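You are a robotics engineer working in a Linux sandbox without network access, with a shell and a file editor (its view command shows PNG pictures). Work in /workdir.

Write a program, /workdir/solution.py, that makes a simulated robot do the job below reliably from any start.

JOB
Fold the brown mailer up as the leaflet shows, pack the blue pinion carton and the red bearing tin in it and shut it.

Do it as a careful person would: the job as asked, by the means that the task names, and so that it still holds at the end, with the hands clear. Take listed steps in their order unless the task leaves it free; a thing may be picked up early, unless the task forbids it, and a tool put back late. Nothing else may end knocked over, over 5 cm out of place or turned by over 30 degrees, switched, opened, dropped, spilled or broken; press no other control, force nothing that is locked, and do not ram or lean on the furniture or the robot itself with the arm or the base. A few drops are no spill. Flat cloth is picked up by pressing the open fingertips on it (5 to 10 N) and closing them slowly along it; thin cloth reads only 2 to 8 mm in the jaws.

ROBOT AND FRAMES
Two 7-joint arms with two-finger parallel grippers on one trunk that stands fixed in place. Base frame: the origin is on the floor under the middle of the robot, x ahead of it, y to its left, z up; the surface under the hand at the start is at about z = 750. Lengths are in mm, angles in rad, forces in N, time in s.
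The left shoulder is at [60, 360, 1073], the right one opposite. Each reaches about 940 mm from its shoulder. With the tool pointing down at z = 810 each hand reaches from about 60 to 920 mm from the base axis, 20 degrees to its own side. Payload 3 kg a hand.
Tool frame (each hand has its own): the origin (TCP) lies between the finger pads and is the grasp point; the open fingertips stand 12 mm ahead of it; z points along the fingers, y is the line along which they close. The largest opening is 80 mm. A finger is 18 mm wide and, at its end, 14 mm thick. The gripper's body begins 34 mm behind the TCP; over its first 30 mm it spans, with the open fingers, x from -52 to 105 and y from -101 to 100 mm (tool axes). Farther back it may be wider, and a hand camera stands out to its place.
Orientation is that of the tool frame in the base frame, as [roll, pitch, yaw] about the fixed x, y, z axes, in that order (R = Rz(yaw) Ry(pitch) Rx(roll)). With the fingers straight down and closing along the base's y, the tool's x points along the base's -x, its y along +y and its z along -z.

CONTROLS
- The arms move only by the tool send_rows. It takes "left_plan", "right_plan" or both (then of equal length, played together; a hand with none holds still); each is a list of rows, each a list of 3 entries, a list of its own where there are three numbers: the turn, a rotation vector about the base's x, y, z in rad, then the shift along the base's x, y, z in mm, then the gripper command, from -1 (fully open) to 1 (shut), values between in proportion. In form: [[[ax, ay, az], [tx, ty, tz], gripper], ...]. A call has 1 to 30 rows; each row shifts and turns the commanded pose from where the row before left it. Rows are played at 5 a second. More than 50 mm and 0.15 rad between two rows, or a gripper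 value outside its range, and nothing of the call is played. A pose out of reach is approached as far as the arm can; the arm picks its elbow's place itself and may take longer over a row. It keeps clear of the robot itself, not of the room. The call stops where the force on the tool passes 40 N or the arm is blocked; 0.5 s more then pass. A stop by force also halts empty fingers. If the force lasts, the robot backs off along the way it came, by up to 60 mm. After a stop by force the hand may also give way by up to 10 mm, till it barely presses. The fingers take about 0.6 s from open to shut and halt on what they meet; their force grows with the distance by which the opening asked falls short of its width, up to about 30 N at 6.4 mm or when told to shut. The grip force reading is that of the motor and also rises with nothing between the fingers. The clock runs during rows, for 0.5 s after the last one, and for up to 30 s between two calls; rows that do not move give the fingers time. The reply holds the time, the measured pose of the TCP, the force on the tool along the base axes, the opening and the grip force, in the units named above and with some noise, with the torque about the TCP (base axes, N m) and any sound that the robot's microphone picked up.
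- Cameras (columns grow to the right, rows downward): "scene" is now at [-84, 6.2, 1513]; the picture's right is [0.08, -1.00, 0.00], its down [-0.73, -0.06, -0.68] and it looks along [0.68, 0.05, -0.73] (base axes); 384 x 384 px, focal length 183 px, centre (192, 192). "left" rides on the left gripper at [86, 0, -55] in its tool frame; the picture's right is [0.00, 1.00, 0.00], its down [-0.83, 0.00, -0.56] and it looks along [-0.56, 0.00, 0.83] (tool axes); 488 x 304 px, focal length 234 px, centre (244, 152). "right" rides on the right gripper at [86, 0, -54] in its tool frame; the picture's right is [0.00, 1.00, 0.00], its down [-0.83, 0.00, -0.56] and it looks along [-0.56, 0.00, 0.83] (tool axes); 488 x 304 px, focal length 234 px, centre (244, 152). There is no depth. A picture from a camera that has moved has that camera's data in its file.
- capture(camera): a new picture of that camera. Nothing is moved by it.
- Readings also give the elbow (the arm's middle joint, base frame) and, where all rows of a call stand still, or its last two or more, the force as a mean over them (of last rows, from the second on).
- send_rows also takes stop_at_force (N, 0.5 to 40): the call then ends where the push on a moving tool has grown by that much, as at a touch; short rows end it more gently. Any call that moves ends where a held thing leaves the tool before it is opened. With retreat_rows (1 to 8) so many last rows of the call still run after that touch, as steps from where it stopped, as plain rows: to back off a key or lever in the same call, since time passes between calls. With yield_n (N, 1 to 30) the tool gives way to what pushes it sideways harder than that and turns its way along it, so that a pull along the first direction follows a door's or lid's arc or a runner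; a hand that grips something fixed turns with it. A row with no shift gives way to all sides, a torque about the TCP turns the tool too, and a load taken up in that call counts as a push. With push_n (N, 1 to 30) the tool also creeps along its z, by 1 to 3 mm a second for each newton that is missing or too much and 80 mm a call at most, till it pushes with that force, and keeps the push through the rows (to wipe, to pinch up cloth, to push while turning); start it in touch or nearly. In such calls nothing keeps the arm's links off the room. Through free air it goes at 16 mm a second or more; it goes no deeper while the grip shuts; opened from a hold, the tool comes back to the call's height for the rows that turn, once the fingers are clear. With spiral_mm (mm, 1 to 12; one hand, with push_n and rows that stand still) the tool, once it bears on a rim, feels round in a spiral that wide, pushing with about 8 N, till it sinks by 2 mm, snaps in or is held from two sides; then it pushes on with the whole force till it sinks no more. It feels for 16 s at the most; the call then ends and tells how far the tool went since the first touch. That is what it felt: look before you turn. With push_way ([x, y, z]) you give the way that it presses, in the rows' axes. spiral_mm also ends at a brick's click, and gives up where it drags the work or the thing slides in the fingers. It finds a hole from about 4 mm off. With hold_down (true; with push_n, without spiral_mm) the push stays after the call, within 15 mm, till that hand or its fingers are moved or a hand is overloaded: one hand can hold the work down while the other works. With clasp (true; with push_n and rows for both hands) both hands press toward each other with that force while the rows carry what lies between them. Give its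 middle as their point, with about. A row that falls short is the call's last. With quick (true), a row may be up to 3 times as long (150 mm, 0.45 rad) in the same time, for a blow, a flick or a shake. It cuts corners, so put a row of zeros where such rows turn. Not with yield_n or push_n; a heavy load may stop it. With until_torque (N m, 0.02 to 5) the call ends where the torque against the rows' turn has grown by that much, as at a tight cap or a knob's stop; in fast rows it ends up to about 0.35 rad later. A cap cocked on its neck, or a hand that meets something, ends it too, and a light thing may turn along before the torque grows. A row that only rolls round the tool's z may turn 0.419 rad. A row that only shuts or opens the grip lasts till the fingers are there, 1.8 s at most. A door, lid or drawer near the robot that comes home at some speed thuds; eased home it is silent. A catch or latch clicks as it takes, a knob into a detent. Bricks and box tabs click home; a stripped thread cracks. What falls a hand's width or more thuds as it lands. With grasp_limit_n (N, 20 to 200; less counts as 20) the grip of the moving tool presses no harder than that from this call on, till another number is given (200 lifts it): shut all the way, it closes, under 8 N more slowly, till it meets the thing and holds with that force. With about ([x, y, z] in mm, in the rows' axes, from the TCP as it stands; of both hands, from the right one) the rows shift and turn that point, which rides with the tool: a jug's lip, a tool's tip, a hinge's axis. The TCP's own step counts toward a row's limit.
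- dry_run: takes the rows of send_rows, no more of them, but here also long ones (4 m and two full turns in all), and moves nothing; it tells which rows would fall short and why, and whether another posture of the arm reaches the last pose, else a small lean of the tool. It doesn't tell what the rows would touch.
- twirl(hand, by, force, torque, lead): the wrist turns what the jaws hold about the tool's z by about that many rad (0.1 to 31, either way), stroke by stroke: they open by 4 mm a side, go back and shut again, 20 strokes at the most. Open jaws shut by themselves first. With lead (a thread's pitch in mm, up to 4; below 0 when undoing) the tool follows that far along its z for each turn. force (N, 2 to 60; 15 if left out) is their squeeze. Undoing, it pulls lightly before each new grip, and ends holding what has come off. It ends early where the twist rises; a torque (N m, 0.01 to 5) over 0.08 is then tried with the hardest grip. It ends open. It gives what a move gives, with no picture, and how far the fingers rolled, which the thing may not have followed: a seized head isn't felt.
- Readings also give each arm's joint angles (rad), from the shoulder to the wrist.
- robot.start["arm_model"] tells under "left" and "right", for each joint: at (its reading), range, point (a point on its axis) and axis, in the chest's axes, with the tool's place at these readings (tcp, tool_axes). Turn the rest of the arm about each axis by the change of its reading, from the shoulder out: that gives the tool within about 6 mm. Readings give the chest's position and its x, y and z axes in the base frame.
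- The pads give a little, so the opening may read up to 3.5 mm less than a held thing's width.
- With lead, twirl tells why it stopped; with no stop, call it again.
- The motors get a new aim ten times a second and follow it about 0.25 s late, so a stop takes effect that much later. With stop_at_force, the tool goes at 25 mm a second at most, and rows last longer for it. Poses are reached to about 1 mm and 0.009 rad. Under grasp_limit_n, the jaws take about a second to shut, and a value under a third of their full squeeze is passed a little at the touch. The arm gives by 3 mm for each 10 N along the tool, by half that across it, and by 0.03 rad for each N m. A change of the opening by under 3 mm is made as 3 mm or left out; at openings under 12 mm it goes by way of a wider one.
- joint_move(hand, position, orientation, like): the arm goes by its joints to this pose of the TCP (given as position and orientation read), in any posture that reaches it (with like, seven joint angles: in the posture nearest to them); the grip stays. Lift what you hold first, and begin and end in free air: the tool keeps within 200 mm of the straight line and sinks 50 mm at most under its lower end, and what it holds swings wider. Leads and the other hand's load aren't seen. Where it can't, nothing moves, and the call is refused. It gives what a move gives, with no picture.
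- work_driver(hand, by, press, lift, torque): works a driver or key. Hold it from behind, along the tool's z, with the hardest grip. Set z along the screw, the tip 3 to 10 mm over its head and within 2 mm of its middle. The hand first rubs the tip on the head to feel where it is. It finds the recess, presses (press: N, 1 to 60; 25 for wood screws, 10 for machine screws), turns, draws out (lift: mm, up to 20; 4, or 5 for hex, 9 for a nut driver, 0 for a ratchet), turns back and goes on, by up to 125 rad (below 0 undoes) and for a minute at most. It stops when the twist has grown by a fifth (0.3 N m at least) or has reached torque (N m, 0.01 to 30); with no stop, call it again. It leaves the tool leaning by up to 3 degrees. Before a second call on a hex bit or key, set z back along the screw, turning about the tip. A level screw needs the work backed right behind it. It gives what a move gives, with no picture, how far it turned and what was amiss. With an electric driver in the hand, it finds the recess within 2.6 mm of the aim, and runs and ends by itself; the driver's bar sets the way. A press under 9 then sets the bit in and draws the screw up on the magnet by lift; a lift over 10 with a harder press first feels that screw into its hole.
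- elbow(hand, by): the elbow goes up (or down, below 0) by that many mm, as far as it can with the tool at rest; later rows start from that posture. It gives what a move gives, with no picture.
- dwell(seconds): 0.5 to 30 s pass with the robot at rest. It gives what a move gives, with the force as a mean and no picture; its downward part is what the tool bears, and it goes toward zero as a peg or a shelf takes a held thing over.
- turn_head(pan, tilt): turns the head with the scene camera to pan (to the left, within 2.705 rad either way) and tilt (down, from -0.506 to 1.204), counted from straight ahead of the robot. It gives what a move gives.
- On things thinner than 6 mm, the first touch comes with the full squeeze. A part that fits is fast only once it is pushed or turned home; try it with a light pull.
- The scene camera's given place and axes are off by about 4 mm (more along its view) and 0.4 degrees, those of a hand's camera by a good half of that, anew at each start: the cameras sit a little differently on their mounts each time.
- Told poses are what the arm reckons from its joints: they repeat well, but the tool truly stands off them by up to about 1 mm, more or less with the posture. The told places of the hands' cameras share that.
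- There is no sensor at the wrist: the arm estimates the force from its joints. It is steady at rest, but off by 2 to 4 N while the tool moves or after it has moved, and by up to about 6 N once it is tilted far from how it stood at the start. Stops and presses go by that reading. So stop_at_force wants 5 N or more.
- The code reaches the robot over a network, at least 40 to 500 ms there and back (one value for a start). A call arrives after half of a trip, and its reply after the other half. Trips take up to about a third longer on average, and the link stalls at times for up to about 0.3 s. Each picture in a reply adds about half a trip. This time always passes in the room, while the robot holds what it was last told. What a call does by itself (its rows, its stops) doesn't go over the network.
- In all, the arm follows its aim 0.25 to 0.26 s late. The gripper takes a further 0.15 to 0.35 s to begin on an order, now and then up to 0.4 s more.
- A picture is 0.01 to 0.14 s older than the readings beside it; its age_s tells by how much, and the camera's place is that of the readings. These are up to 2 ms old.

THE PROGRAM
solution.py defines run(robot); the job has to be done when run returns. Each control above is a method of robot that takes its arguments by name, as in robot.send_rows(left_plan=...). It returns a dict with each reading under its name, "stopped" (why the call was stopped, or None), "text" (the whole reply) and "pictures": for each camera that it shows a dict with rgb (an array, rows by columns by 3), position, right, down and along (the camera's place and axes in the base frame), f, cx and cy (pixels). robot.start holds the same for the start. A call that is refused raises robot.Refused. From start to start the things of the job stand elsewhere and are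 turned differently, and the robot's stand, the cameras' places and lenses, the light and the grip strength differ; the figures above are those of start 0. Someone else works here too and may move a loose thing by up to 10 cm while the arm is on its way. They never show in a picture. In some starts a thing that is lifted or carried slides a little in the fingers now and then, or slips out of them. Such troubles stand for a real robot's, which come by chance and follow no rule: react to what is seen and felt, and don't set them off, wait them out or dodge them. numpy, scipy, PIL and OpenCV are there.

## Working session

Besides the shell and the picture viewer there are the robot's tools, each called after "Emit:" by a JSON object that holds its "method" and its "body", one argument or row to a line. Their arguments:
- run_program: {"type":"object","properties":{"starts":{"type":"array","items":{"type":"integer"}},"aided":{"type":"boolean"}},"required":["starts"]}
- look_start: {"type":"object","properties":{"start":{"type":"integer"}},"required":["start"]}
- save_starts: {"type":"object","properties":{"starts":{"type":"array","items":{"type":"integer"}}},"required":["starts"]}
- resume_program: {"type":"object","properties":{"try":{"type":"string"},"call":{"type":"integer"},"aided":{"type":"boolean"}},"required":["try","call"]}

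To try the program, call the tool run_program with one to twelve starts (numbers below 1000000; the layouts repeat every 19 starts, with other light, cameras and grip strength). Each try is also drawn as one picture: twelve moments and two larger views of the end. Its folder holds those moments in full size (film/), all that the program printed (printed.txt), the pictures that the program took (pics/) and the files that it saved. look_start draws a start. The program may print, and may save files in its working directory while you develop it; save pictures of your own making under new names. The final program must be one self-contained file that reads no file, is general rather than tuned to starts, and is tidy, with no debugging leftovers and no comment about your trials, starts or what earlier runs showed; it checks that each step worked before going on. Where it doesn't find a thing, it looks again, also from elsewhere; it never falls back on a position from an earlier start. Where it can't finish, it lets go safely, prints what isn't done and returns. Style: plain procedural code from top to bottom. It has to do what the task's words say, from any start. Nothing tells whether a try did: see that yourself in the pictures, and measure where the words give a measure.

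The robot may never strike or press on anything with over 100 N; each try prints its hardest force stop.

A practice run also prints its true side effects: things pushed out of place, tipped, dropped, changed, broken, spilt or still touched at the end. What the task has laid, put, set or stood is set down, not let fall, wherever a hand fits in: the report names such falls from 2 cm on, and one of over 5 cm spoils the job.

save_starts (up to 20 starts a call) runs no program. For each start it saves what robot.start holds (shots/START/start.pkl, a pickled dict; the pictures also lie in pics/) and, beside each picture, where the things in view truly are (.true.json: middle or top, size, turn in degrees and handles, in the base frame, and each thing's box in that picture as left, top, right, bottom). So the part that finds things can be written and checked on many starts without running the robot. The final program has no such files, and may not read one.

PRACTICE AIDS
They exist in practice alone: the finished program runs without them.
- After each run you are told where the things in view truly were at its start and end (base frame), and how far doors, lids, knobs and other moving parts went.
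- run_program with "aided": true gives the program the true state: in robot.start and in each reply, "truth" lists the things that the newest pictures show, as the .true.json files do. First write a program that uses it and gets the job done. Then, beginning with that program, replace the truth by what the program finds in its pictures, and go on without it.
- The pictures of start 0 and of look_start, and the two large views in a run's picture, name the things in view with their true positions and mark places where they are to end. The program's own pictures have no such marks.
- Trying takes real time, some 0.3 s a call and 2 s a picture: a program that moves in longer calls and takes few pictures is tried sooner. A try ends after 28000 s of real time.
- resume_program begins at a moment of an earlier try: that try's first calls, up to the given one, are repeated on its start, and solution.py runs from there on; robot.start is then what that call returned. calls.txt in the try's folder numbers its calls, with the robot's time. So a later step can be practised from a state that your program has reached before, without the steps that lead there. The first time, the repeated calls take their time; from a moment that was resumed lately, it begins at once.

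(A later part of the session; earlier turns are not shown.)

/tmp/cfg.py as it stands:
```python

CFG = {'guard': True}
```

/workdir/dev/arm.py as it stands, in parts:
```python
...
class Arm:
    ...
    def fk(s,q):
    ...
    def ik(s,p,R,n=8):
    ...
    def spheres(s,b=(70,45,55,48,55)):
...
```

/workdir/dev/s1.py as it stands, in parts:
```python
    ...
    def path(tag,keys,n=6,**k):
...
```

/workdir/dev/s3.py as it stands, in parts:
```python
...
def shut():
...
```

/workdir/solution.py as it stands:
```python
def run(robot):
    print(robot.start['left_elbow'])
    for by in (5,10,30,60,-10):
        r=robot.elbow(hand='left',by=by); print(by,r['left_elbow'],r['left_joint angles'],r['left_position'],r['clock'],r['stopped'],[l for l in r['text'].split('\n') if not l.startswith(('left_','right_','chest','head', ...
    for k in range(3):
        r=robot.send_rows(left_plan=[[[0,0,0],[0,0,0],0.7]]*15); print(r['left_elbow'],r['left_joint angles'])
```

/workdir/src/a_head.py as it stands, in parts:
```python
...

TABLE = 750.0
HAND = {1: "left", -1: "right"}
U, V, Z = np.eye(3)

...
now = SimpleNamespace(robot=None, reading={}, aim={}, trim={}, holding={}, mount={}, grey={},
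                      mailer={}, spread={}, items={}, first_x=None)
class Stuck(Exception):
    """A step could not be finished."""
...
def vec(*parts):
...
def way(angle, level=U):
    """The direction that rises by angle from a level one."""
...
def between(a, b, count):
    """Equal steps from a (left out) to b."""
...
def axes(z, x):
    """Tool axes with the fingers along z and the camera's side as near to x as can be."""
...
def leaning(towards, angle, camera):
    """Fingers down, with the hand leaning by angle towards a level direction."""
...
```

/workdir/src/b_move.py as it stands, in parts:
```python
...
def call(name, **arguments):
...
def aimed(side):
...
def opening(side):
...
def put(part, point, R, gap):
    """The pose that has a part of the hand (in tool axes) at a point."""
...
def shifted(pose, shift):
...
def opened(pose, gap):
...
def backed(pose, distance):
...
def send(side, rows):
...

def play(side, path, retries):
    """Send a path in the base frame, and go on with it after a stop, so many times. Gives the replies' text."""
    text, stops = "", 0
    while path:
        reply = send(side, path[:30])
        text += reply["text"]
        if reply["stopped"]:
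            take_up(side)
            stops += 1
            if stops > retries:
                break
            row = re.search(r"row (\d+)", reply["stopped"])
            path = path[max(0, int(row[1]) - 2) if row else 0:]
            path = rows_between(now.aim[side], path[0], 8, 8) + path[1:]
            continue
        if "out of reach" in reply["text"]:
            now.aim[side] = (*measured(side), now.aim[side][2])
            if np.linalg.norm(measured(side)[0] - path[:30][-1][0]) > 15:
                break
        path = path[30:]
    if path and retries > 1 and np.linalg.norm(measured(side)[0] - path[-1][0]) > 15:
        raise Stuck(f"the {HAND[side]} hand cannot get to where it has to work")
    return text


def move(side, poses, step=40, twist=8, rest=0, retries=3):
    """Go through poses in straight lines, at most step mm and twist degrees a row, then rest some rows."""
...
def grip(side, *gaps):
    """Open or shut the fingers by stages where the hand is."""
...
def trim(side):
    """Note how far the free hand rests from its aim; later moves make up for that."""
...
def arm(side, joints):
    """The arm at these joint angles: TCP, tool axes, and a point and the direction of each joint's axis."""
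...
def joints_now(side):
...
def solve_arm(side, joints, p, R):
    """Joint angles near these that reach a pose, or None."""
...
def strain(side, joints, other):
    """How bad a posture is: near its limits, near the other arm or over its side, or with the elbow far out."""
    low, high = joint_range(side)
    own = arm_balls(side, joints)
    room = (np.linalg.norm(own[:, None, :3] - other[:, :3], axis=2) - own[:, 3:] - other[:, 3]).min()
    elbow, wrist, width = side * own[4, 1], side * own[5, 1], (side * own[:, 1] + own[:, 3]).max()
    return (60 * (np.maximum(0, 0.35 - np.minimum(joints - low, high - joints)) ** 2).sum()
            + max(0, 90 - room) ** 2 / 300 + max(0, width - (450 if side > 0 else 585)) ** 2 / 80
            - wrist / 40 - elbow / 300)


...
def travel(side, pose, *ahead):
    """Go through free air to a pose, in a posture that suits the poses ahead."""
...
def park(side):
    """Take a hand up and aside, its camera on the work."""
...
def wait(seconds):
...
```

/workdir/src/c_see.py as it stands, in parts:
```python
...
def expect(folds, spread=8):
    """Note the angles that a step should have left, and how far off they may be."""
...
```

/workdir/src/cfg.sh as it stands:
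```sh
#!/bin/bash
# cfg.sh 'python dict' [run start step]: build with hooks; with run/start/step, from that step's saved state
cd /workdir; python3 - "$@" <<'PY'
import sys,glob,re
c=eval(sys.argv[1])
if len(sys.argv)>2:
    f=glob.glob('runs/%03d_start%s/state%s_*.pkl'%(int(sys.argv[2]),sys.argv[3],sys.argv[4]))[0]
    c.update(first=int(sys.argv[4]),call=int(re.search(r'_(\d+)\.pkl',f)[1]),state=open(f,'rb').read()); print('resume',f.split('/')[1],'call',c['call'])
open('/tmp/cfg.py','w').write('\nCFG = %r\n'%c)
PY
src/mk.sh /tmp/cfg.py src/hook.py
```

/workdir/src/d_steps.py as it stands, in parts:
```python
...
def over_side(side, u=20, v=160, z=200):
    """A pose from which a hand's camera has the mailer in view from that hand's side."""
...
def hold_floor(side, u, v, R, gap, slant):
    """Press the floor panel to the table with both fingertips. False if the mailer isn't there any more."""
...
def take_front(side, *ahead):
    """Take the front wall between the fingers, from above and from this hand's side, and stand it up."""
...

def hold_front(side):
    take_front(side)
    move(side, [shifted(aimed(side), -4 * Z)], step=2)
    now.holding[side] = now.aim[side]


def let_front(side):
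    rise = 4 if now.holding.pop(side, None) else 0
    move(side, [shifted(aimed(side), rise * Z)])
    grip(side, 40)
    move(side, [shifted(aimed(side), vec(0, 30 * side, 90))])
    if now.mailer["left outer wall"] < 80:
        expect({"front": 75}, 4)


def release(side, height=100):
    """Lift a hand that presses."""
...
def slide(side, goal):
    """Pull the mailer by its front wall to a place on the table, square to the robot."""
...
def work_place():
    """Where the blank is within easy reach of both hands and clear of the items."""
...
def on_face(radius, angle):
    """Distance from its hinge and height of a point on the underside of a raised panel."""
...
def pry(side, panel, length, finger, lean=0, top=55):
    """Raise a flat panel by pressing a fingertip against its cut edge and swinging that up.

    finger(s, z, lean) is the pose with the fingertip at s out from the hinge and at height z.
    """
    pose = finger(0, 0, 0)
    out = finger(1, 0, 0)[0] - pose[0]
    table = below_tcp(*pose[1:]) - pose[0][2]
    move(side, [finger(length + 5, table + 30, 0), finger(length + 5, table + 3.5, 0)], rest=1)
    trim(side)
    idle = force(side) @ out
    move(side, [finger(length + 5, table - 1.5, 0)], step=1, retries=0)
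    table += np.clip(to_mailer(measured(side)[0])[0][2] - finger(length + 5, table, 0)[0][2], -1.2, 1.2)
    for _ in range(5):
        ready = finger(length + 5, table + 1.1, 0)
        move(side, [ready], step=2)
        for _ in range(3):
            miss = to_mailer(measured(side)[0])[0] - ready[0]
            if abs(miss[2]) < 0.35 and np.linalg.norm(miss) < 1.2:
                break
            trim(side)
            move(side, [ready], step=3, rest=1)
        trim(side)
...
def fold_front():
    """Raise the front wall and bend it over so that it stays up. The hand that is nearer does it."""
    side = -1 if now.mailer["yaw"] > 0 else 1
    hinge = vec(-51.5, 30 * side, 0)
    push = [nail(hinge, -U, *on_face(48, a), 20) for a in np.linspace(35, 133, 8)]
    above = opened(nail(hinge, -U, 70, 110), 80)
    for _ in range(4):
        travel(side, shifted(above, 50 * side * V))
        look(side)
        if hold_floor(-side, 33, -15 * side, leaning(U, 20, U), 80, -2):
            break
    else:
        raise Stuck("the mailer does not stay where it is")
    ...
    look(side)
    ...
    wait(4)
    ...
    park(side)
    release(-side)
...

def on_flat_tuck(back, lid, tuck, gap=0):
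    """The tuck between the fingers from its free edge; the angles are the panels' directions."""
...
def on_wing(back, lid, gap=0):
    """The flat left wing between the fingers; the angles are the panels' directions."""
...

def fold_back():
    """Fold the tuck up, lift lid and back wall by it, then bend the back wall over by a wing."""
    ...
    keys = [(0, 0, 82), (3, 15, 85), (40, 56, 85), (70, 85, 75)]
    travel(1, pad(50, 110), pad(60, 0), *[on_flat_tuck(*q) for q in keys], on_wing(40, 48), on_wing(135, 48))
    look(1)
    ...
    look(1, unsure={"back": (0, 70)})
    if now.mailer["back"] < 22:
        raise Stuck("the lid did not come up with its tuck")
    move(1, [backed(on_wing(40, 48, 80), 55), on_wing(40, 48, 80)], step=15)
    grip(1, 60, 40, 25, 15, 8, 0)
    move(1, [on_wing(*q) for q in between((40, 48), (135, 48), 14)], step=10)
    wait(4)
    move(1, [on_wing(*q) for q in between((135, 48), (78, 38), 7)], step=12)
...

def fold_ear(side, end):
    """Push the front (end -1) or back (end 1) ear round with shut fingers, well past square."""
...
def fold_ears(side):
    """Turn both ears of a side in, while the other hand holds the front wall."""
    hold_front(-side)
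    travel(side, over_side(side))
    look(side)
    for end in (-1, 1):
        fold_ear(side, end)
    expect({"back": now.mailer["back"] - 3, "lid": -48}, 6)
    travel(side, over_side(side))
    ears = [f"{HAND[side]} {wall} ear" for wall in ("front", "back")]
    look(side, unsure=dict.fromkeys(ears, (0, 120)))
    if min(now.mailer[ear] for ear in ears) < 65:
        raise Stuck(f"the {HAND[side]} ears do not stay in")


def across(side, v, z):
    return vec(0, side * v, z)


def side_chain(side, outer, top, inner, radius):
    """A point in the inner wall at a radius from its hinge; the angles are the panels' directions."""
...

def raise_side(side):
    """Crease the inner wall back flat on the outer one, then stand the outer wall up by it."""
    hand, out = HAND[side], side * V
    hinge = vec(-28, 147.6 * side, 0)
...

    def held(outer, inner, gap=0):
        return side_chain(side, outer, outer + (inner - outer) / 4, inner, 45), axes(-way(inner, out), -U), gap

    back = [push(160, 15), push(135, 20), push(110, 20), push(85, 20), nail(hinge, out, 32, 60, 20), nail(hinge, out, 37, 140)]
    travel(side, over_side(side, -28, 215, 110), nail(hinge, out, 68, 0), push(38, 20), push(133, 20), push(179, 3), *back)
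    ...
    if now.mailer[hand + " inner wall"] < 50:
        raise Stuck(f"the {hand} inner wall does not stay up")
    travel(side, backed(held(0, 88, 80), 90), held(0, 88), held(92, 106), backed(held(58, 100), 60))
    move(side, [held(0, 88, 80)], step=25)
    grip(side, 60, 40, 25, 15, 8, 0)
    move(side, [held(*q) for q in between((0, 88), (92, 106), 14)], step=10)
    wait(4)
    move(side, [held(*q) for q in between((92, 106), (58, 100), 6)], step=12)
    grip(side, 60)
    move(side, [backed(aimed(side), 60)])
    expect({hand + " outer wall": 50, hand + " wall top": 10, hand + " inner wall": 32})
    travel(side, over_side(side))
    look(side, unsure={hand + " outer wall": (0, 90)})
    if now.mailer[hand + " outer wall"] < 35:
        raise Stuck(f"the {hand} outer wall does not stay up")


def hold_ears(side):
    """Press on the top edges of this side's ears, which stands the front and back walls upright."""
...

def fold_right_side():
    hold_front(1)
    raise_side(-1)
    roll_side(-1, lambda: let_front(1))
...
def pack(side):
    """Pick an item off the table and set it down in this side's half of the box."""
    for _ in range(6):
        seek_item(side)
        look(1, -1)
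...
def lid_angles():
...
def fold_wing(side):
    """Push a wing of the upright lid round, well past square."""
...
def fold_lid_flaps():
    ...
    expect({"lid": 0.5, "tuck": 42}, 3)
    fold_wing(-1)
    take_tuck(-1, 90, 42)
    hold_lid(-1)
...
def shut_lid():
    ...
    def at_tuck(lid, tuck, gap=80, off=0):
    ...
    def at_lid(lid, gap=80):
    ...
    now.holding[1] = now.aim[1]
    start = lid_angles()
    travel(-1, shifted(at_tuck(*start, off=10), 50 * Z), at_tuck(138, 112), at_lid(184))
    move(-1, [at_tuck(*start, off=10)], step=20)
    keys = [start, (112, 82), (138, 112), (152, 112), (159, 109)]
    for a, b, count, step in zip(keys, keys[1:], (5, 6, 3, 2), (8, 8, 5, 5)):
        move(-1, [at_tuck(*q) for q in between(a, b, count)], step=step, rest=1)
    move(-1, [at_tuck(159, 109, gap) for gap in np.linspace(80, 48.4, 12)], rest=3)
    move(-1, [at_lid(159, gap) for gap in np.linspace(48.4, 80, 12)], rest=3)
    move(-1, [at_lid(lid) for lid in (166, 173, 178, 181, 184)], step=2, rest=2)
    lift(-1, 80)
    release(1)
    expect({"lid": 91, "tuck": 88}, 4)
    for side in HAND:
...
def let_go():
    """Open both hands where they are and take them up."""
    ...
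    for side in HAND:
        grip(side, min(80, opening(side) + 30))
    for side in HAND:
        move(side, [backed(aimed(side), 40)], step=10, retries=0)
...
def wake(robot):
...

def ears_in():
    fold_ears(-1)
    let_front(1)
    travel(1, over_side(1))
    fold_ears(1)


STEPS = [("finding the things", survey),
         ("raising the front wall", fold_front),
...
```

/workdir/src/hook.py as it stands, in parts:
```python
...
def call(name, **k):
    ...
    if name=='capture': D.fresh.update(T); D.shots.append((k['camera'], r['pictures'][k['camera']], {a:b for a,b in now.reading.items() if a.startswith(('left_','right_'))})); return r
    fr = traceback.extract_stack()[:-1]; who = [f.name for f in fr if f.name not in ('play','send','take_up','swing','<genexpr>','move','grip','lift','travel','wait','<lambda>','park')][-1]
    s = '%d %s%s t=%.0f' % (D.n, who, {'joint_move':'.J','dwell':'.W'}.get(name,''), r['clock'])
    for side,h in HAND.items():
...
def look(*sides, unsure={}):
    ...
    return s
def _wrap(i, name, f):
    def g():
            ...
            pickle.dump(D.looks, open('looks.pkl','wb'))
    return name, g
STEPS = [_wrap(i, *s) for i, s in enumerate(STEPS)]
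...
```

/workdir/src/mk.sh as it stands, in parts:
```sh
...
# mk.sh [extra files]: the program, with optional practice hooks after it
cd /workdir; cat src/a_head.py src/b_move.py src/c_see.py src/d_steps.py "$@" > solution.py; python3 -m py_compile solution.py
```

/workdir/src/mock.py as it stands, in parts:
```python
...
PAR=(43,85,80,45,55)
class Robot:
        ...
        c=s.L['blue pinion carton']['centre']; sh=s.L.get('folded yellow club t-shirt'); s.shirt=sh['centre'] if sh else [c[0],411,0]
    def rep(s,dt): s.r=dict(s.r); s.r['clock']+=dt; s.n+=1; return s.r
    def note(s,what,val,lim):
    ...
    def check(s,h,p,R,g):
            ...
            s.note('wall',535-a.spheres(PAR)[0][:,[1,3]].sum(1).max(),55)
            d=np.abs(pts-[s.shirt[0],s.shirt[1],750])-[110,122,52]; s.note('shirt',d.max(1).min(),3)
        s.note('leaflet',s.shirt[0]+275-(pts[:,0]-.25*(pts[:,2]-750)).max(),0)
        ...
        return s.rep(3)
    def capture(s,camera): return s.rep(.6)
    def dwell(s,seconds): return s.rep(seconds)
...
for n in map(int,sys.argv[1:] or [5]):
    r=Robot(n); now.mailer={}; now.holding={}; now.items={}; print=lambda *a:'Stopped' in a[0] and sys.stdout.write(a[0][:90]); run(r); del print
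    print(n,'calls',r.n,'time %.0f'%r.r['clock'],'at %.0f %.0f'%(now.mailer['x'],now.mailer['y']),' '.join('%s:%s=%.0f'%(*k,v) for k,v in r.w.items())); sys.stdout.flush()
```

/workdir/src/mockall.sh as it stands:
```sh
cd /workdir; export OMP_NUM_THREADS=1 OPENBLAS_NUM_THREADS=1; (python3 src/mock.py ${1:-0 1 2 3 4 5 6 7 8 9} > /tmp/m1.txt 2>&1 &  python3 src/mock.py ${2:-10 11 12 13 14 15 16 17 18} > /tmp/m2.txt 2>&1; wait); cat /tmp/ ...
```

```bash
cd /workdir; python3 - <<'PY'
s=open('src/b_move.py').read()
s=s.replace('''def play(side, path, retries):''','''def spare_elbow(rows):
    """Keep the left elbow off the wall beside the table: draw it in, and give the rows that it can then follow."""
    if now.reading["left_elbow"][1] > ELBOW_OUT - 15:
        call("elbow", hand="left", by=25)
    joints = joints_now(1)
    for count, (p, R, _) in enumerate(rows):
        joints = solve_arm(1, joints, p, R)
        if joints is None:
            break
        if arm(1, joints)[2][3, 1] > ELBOW_OUT:
            return rows[:max(1, count)]
    return rows


def play(side, path, retries):''')
s=s.replace('''        reply = send(side, path[:30])
''','''        rows = spare_elbow(path[:30]) if side > 0 else path[:30]
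        reply = send(side, rows)
''').replace("path[:30][-1][0]","rows[-1][0]").replace("        path = path[30:]\n","        path = path[len(rows):]\n")
s=s.replace("(450 if side > 0 else 585)","(ELBOW_OUT + 35 if side > 0 else 585)")
open('src/b_move.py','w').write(s)
s=open('src/a_head.py').read()
s=s.replace("TABLE = 750.0\n","TABLE = 750.0\nELBOW_OUT = 415.0\n")
open('src/a_head.py','w').write(s)
s=open('src/mock.py').read()
s=s.replace("    def capture(","""    def elbow(s,hand,by):
        s.r=dict(s.r); a=s.arm[hand]; p,R=a.fk(a.q)[:2]; z0=arm(1,a.q)[2][3]; s.note('elbowcall',-1,0)
        for _ in range(60):
            tcp,tool,pts,d=arm(1,a.q); N=np.linalg.svd(np.vstack([np.cross(d,tcp-pts).T/300,d.T]))[2][-1]
            q=max((a.q+k*.04*N for k in(-1,1)),key=lambda q:arm(1,q)[2][3,2])
            if arm(1,q)[2][3,2]<=pts[3,2] or pts[3,2]>z0[2]+by: break
            a.q=np.clip(q,*a.rng.T); a.ik(p,R,5)
        s.r[hand+'_joint angles']=list(a.q); return s.rep(2)
    def capture(""")
s=s.replace("s.r['clock']+=dt;","s.r['left_elbow']=arm(1,s.arm['left'].q)[2][3]; s.r['clock']+=dt;").replace("'play','send',","'play','send','elbow','spare_elbow',")
open('src/mock.py','w').write(s)
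s=open('src/hook.py').read()
s=s.replace("'play','send',","'play','send','spare_elbow',").replace("'dwell':'.W'","'dwell':'.W','elbow':'.E'")
open('src/hook.py','w').write(s)

s=open('src/d_steps.py').read()
def rep(a,b):
    global s
    assert a in s, a
    s=s.replace(a,b)
rep('''def hold_front(side):
    take_front(side)
''','''def hold_front(side):
    if side in now.holding:
        return
    take_front(side)
''')
rep('''def let_front(side):
    rise = 4 if now.holding.pop(side, None) else 0
''','''def let_front(side):
    rise = 4 if now.holding.pop(side, None) else 0
''')
rep('''    move(side, [finger(length + 5, table + 30, 0), finger(length + 5, table + 3.5, 0)], rest=1)
    trim(side)
''','''    move(side, [finger(length + 5, table + 30, 0), finger(length + 5, table + 3.5, 0)], rest=1)
    trim(side)
    if now.mailer[panel] > 16:
        return
''')
rep("    for _ in range(5):\n        ready","    for _ in range(6):\n        ready")
rep('''    side = -1 if now.mailer["yaw"] > 0 else 1
''','''    side = -1 if now.mailer["yaw"] > 0 else 1
''')
# fold_back in two parts
a=s.index('def fold_back():'); b=s.index('def fold_ear(')
s=s[:a]+'''def lift_lid():
    """Fold the tuck up, and lift lid and back wall off the table by it."""
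    R = leaning(U, 2.4, V)

    def pad(s, z, lean=0, v=-10):
        return put((0, 40, 12), vec(212.1 + s, v, z), R, 80)

    keys = [(0, 0, 82), (3, 15, 85), (40, 56, 85), (70, 85, 75)]
    travel(1, pad(50, 110), pad(60, 0), *[on_flat_tuck(*q) for q in keys], on_wing(40, 48), on_wing(135, 48))
    look(1)
    pry(1, "tuck", 55.4, pad)
    move(1, [pad(s, z, v=20) for s, z in [(60, 8), (52, 8), (46, 16)]
             + [on_face(44, a) for a in np.linspace(38, 102, 6)]], step=12)
    wait(1.5)
    move(1, [pad(36, 34, v=20), on_flat_tuck(0, 0, 82, 80)], step=12)
    grip(1, 64, 48, 36, 24, 16, 12, 8, 4, 0)
    move(1, [on_flat_tuck(*q) for a, b in zip(keys, keys[1:]) for q in between(a, b, 5)], step=20)
    wait(3)
    move(1, [on_flat_tuck(*q) for q in between(keys[-1], (42, 48, 72), 6)], step=20)
    grip(1, 40)
    move(1, [opened(backed(aimed(1), 50), 80), backed(on_wing(40, 48, 80), 110)])
    expect({"back": 36, "lid": 1, "tuck": 21})
    look(1, unsure={"back": (0, 70)})
    if now.mailer["back"] < 22:
        raise Stuck("the lid did not come up with its tuck")


def fold_back():
    """Bend the back wall over by a wing of the lid, so that it stays up."""
    for _ in range(4):
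        travel(1, (vec(200, 40, 190), leaning(U, 2.4, V), 80))
        look(1)
        if hold_floor(-1, -30, -35, leaning(-U, 7, -U), 64, 1):
            break
    else:
        raise Stuck("the mailer does not stay where it is")
    if now.mailer["back"] < 22:
        lift_lid()
    start = now.mailer["back"] + 3, lid_angles()[0] + 6
    if aimed(1)[1][1, 2] > -0.5:
        travel(1, backed(on_wing(*start, 80), 110), on_wing(*start), on_wing(135, 48))
    move(1, [backed(on_wing(*start, 80), 55), on_wing(*start, 80)], step=15)
    grip(1, 60, 40, 25, 15, 8, 0)
    move(1, [on_wing(*q) for q in between(start, (135, 48), 14)], step=10)
    wait(4)
    move(1, [on_wing(*q) for q in between((135, 48), (78, 38), 7)], step=12)
    grip(1, 60)
    move(1, [backed(aimed(1), 60)])
    release(-1)
    park(-1)
    travel(1, over_side(1))
    expect({"back": 70, "lid": -41, "tuck": 21})
    look(1, unsure={"back": (30, 100), "lid": (-70, 10)})
    if now.mailer["back"] < 52:
        raise Stuck("the back wall does not stay up")


'''+s[b:]
rep('''    if now.mailer["back"] < 22:
        lift_lid()
    start = now.mailer["back"] + 3, lid_angles()[0] + 6
    if aimed(1)[1][1, 2] > -0.5:
        travel(1, backed(on_wing(*start, 80), 110), on_wing(*start), on_wing(135, 48))
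''','''    if now.mailer["back"] < 22:
        lift_lid()
    start = now.mailer["back"] + 3, lid_angles()[0] + 6
    travel(1, backed(on_wing(*start, 80), 110), on_wing(*start), on_wing(135, 48), backed(on_wing(78, 38), 60))
''')
rep("*[on_flat_tuck(*q) for q in keys], on_wing(40, 48), on_wing(135, 48))","*[on_flat_tuck(*q) for q in keys], backed(on_wing(40, 48), 110))")
rep('''    hold_front(-side)
    travel(side, over_side(side))
    look(side)
    for end in (-1, 1):
        fold_ear(side, end)
    expect({"back": now.mailer["back"] - 3, "lid": -48}, 6)
    travel(side, over_side(side))
    ears = [f"{HAND[side]} {wall} ear" for wall in ("front", "back")]
''','''    ears = [f"{HAND[side]} {wall} ear" for wall in ("front", "back")]
    travel(side, over_side(side))
    hold_front(-side)
    look(side)
    for end, ear in zip((-1, 1), ears):
        if now.mailer[ear] < 65:
            fold_ear(side, end)
    expect({"back": 61, "lid": -47}, 6)
    travel(side, over_side(side))
''')
# raise_side in two parts
rep('''def raise_side(side):
    """Crease the inner wall back flat on the outer one, then stand the outer wall up by it."""
''','''def crease_inner(side):
    """Raise the inner wall and bend it back flat on the outer one, so that it stays up."""
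''')
rep('''    def held(outer, inner, gap=0):
        return side_chain(side, outer, outer + (inner - outer) / 4, inner, 45), axes(-way(inner, out), -U), gap

    back =''','''    back =''')
rep('''        raise Stuck(f"the {hand} inner wall does not stay up")
    travel(side, backed(held(0, 88, 80), 90), held(0, 88), held(92, 106), backed(held(58, 100), 60))
''','''        raise Stuck(f"the {hand} inner wall does not stay up")


def raise_side(side):
    """Stand the outer wall up by the inner one, while the other hand holds the front wall."""
    hand = HAND[side]

    def held(outer, inner, gap=0):
        return side_chain(side, outer, outer + (inner - outer) / 4, inner, 45), axes(-way(inner, side * V), -U), gap

    hold_front(-side)
    if now.mailer[hand + " outer wall"] > 35:
        return
    if now.mailer[hand + " inner wall"] < 50:
        crease_inner(side)
    travel(side, backed(held(0, 88, 80), 90), held(0, 88), held(92, 106), backed(held(58, 100), 60))
''')
rep('''def fold_right_side():
    hold_front(1)
''','''def fold_right_side():
''')
rep('''def ears_in():
    fold_ears(-1)
    let_front(1)
    travel(1, over_side(1))
    fold_ears(1)


''','')
rep('''def across(side''','''def fold_right_ears():
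    fold_ears(-1)
    let_front(1)


def across(side''')
rep('''    fold_wing(-1)
    take_tuck''','''    fold_wing(-1)
    take_tuck''')
a=s.index('STEPS = [')
s=s[:a]+'''def take_stock(unsure):
    """After a mishap: let go, draw both hands back and see how things stand."""
    let_go()
    for side in HAND:
        park(side)
    look(1, -1, unsure=unsure)


def side_folds(hand):
    return {hand + " outer wall": (0, 90), hand + " wall top": (0, 90), hand + " inner wall": (0, 130),
            "front": (60, 90), "back": (50, 90)}


def ear_folds(hand):
    return {"front": (60, 90), hand + " front ear": (0, 110), hand + " back ear": (0, 110)}


LID_FOLDS = {"lid": (-60, 92), "tuck": (0, 100), "left wing": (0, 100), "right wing": (0, 100)}

# Each step with the folds that it may leave anywhere within a range if it goes wrong.
STEPS = [("finding the mailer", survey, {}),
         ("raising the front wall", fold_front, {"front": (0, 110)}),
         ("bringing the blank within reach", lambda: slide(-1, work_place()), {"front": (50, 110)}),
         ("raising the back wall", fold_back, {"back": (0, 100), "lid": (-60, 20), "tuck": (0, 80)}),
         ("turning the right ears in", fold_right_ears, ear_folds("right")),
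         ("turning the left ears in", lambda: fold_ears(1), ear_folds("left")),
         ("rolling the left side wall", fold_left_side, side_folds("left")),
         ("rolling the right side wall", fold_right_side, side_folds("right")),
         ("packing the pinion carton", lambda: pack(1), {}),
         ("packing the bearing tin", lambda: pack(-1), {}),
         ("folding the lid's flaps", fold_lid_flaps, LID_FOLDS),
         ("shutting the lid", shut_lid, LID_FOLDS)]


def run(robot):
    wake(robot)
    for index, (_, step, unsure) in enumerate(STEPS):
        for attempt in range(3):
            try:
                if attempt:
                    take_stock(unsure)
                step()
                break
            except (Stuck, robot.Refused) as reason:
                print(f"Trouble: {reason}.")
        else:
            print("Not done: " + ", ".join(name for name, _, _ in STEPS[index:]) + ".")
            let_go()
            return
    print("The mailer is folded, packed and shut.")
'''
rep('''        grip(side, min(80, opening(side) + 30))
''','''        move(side, [opened(aimed(side), min(80, opening(side) + 30))], rest=4, retries=1)
''')
rep('''    start = lid_angles()
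    travel(-1, shifted(at_tuck(*start, off=10), 50 * Z), at_tuck(138, 112), at_lid(184))
    move(-1, [at_tuck(*start, off=10)], step=20)
    keys = [start, (112, 82), (138, 112), (152, 112), (159, 109)]
    for a, b, count, step in zip(keys, keys[1:], (5, 6, 3, 2), (8, 8, 5, 5)):
        move(-1, [at_tuck(*q) for q in between(a, b, count)], step=step, rest=1)
    move(-1, [at_tuck(159, 109, gap) for gap in np.linspace(80, 48.4, 12)], rest=3)
    move(-1, [at_lid(159, gap) for gap in np.linspace(48.4, 80, 12)], rest=3)
''','''    start = lid_angles()
    if start[0] < 150:
        travel(-1, shifted(at_tuck(*start, off=10), 50 * Z), at_tuck(138, 112), at_lid(184))
        move(-1, [at_tuck(*start, off=10)], step=20)
        keys = [start, (max(112, start[0]), 82), (max(138, start[0]), 112), (152, 112), (159, 109)]
        for a, b, count, step in zip(keys, keys[1:], (5, 6, 3, 2), (8, 8, 5, 5)):
            move(-1, [at_tuck(*q) for q in between(a, b, count)], step=step, rest=1)
        move(-1, [at_tuck(159, 109, gap) for gap in np.linspace(80, 48.4, 12)], rest=3)
        move(-1, [at_lid(159, gap) for gap in np.linspace(48.4, 80, 12)], rest=3)
    else:
        travel(-1, shifted(at_lid(159), 60 * Z), at_lid(184))
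''')
open('src/d_steps.py','w').write(s)
s=open('src/hook.py').read()
s=s.replace("def _wrap(i, name, f):","def _wrap(i, name, f, unsure):").replace("    return name, g","    return name, g, unsure")
open('src/hook.py','w').write(s)
s=open('src/mock.py').read()
s=s.replace("'Stopped' in a[0]","'Trouble' in a[0]")
open('src/mock.py','w').write(s)
PY
grep -n "def lid_angles" src/d_steps.py; src/mockall.sh "0 3 6" "15 7 1"
```

```text
639:def lid_angles():
0 at 463 -60 fold_front:arms=24 park:arms=36 approach:rJdev=-92 hold_floor:rJdev=-75 raise_side:arms=33 roll_side:arms=29 fold_wing:rJdev=-88
3 at 468 -45 fold_front:arms=18 pry:arms=44 fold_front:wall=11 park:lJdev=-89 park:arms=21 park:wall=4 fold_back:leaflet=-0 pry:shirt=-2 crease_inner:shirt=3 raise_side:arms=32 roll_side:arms=29 pick_up:shirt=-8 fold_wing:rJdev=-92
6 at 500 -50 fold_front:arms=24 fold_wing:rJdev=-89
15 at 500 50 fold_front:arms=18 pry:arms=45 park:arms=38 roll_side:elbowcall=-1 raise_side:arms=44 roll_side:arms=42 pick_up:shirt=2 park:rJdev=-73 fold_wing:rJdev=-83 fold_wing:wall=26
7 at 458 -25 fold_front:arms=46 hold_floor:rJdev=-106 pry:shirt=-2 crease_inner:shirt=-14 roll_side:shirt=-12 raise_side:arms=39 roll_side:arms=33 pick_up:shirt=0
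1 at 500 10 hold_floor:arms=44 fold_front:arms=7 pry:arms=29 park:arms=23 roll_side:arms=39 fold_wing:rJdev=-90
```

```bash
cd /workdir; export OMP_NUM_THREADS=1; cat > /tmp/t_w.py <<'EOF'
src=open('/workdir/src/mock.py').read()
src=src.replace("            d=np.abs(pts-[s.shirt[0]","            B=a.spheres(PAR)[0]; w=535-B[:,1]-B[:,3]\n            if w.min()<55: sys.stdout.write('%d %.0f %s q%s\\n'%(w.argmin(),w.min(),p.round(),a.q.round(1)))\n            d=np.abs(pts-[s.shirt[0]")
exec(src)
EOF
python3 /tmp/t_w.py 3 | head -12 | cut -c1-150; sed -n 1,40p dev/arm.py
```

```text
5 11 [334. 116. 891.] q[ 1.8 -0.5 -1.3  2.8 -1.   0.6  1.3]
5 4 [407. 168. 974.] q[ 1.2 -0.5 -0.8  2.7 -0.6  0.7  0.6]
5 51 [ 442.  225. 1032.] q[ 0.6 -0.5 -0.3  2.7 -0.3  0.8 -0.2]
3 calls 354 time 761 at 468 -45 fold_front:arms=18 pry:arms=44 fold_front:wall=11 park:lJdev=-89 park:arms=21 park:wall=4 fold_back:leaflet=-0 pry:shi
import numpy as np
from scipy.spatial.transform import Rotation as Rot
def rv(a,t):
    K=np.array([[0,-a[2],a[1]],[a[2],0,-a[0]],[-a[1],a[0],0]]); return np.eye(3)+np.sin(t)*K+(1-np.cos(t))*K@K
class Arm:
    def __init__(s,start,h):
        m=start['arm_model'][h]; s.c=np.array(start['chest position']); s.q0=np.array(m['at']); s.q=np.array(start[h+'_joint angles'])
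        s.P=np.array(m['point'])+s.c; s.A=np.array(m['axis']); s.A/=np.linalg.norm(s.A,axis=1)[:,None]; s.t=np.array(m['tcp'])+s.c; s.R=np.array(m['tool_axes']).T; s.rng=np.array(m['range'])
    def fk(s,q):
        R=np.eye(3);t=np.zeros(3);P=[];A=[]
        for i in range(7):
            P.append(R@s.P[i]+t);A.append(R@s.A[i]); r=rv(s.A[i],q[i]-s.q0[i]); t=R@(s.P[i]-r@s.P[i])+t; R=R@r
        return R@s.t+t,R@s.R,np.array(P),np.array(A)
    def ik(s,p,R,n=8):
        q=s.q.copy()
        for _ in range(n):
            t,Q,P,A=s.fk(q); e=np.r_[(p-t)/300,Rot.from_matrix(R@Q.T).as_rotvec()]
            J=np.vstack([np.cross(A,t-P).T/300,A.T])
            free=np.ones(7,bool)
            for k in range(2):
                d=np.zeros(7); Jf=J[:,free]; d[free]=Jf.T@np.linalg.solve(Jf@Jf.T+1e-4*np.eye(6),e)
                free&=~(((q+d<s.rng[:,0])|(q+d>s.rng[:,1])))
            q=np.clip(q+np.clip(d,-.3,.3),s.rng[:,0],s.rng[:,1])
            if np.abs(e).max()<2e-4: break
        s.q=q; return np.abs(e).max()
    def spheres(s,b=(70,45,55,48,55)):
        t,R,P,A=s.fk(s.q); w=P[4]; back=A[4]; side=A[5]
        if (P[3]-w)@back<0: back=-back
        S=[(*(w+side*b[0]+back*k),b[1]) for k in(0,60,120)]+[(*(w+side*30+back*190),b[4]),(*(w+back*260),60),(*P[3],65),(*w,b[2])]
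        S+=[(*(t-R[:,2]*k),b[3]) for k in(135,175,215)]
        H=[(*(t-R[:,2]*70+R[:,1]*k),b[3]-3) for k in(-58,0,58)]
        return np.array(S),np.array(H)
def gap(a,b,par=(70,45,55,48,55)):
    (Sa,Ha),(Sb,Hb)=a.spheres(par),b.spheres(par)
    f=lambda X,Y:(np.linalg.norm(X[:,None,:3]-Y[None,:,:3],axis=2)-X[:,None,3]-Y[None,:,3]).min()
    return min(f(Sa,np.vstack([Sb,Hb])),f(Ha,Sb))
if __name__=='__main__':
    import pickle,json,copy
    st=pickle.load(open('/workdir/shots/5/start.pkl','rb')); V=np.diag([-1.,1,-1]); o=np.array([500,-50,950.]); D=[]
    for ry,ly,dz,az,k,b,why in json.load(open('/workdir/runs/017_start5/probe.json')):
```

```bash
cd /workdir; python3 - <<'PY'
s=open('src/b_move.py').read()
a=s.index('def spare_elbow'); b=s.index('def play(')
s=s[:a]+'''def spare_elbow(rows):
    """Keep the left elbow off the wall beside the table: draw it in, and give the rows that it can safely follow."""
    if now.reading["left_elbow"][1] > ELBOW_OUT - 15:
        call("elbow", hand="left", by=25)
    start = joints = joints_now(1)
    for count, (p, R, _) in enumerate(rows):
        joints = solve_arm(1, joints, p, R)
        if joints is None or arm(1, joints)[2][3, 1] > ELBOW_OUT or np.abs(joints - start)[:3].max() > 0.6:
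            return rows[:max(1, count)]
    return rows


'''+s[b:]
open('src/b_move.py','w').write(s)
PY
src/mockall.sh "3 6" "15 4"; src/cfg.sh "{}"
```

```text
3 at 468 -45 fold_front:arms=18 pry:arms=44 park:arms=11 fold_back:leaflet=-0 pry:shirt=-2 crease_inner:shirt=-0 raise_side:arms=30 roll_side:arms=28 pick_up:shirt=-8 pick_up:elbowcall=-1 fold_wing:rJdev=-92
6 at 500 -50 fold_front:arms=24 fold_wing:rJdev=-89
15 at 500 50 fold_front:arms=18 pry:arms=45 park:arms=38 roll_side:elbowcall=-1 raise_side:arms=44 roll_side:arms=42 pick_up:shirt=2 park:rJdev=-73 fold_wing:rJdev=-83 fold_wing:wall=26
4 at 468 -35 fold_front:arms=37 fold_back:leaflet=-0 pry:shirt=-2 crease_inner:shirt=-8 roll_side:shirt=-1 raise_side:arms=33 roll_side:arms=31 pick_up:shirt=-8 pick_up:elbowcall=-1
```

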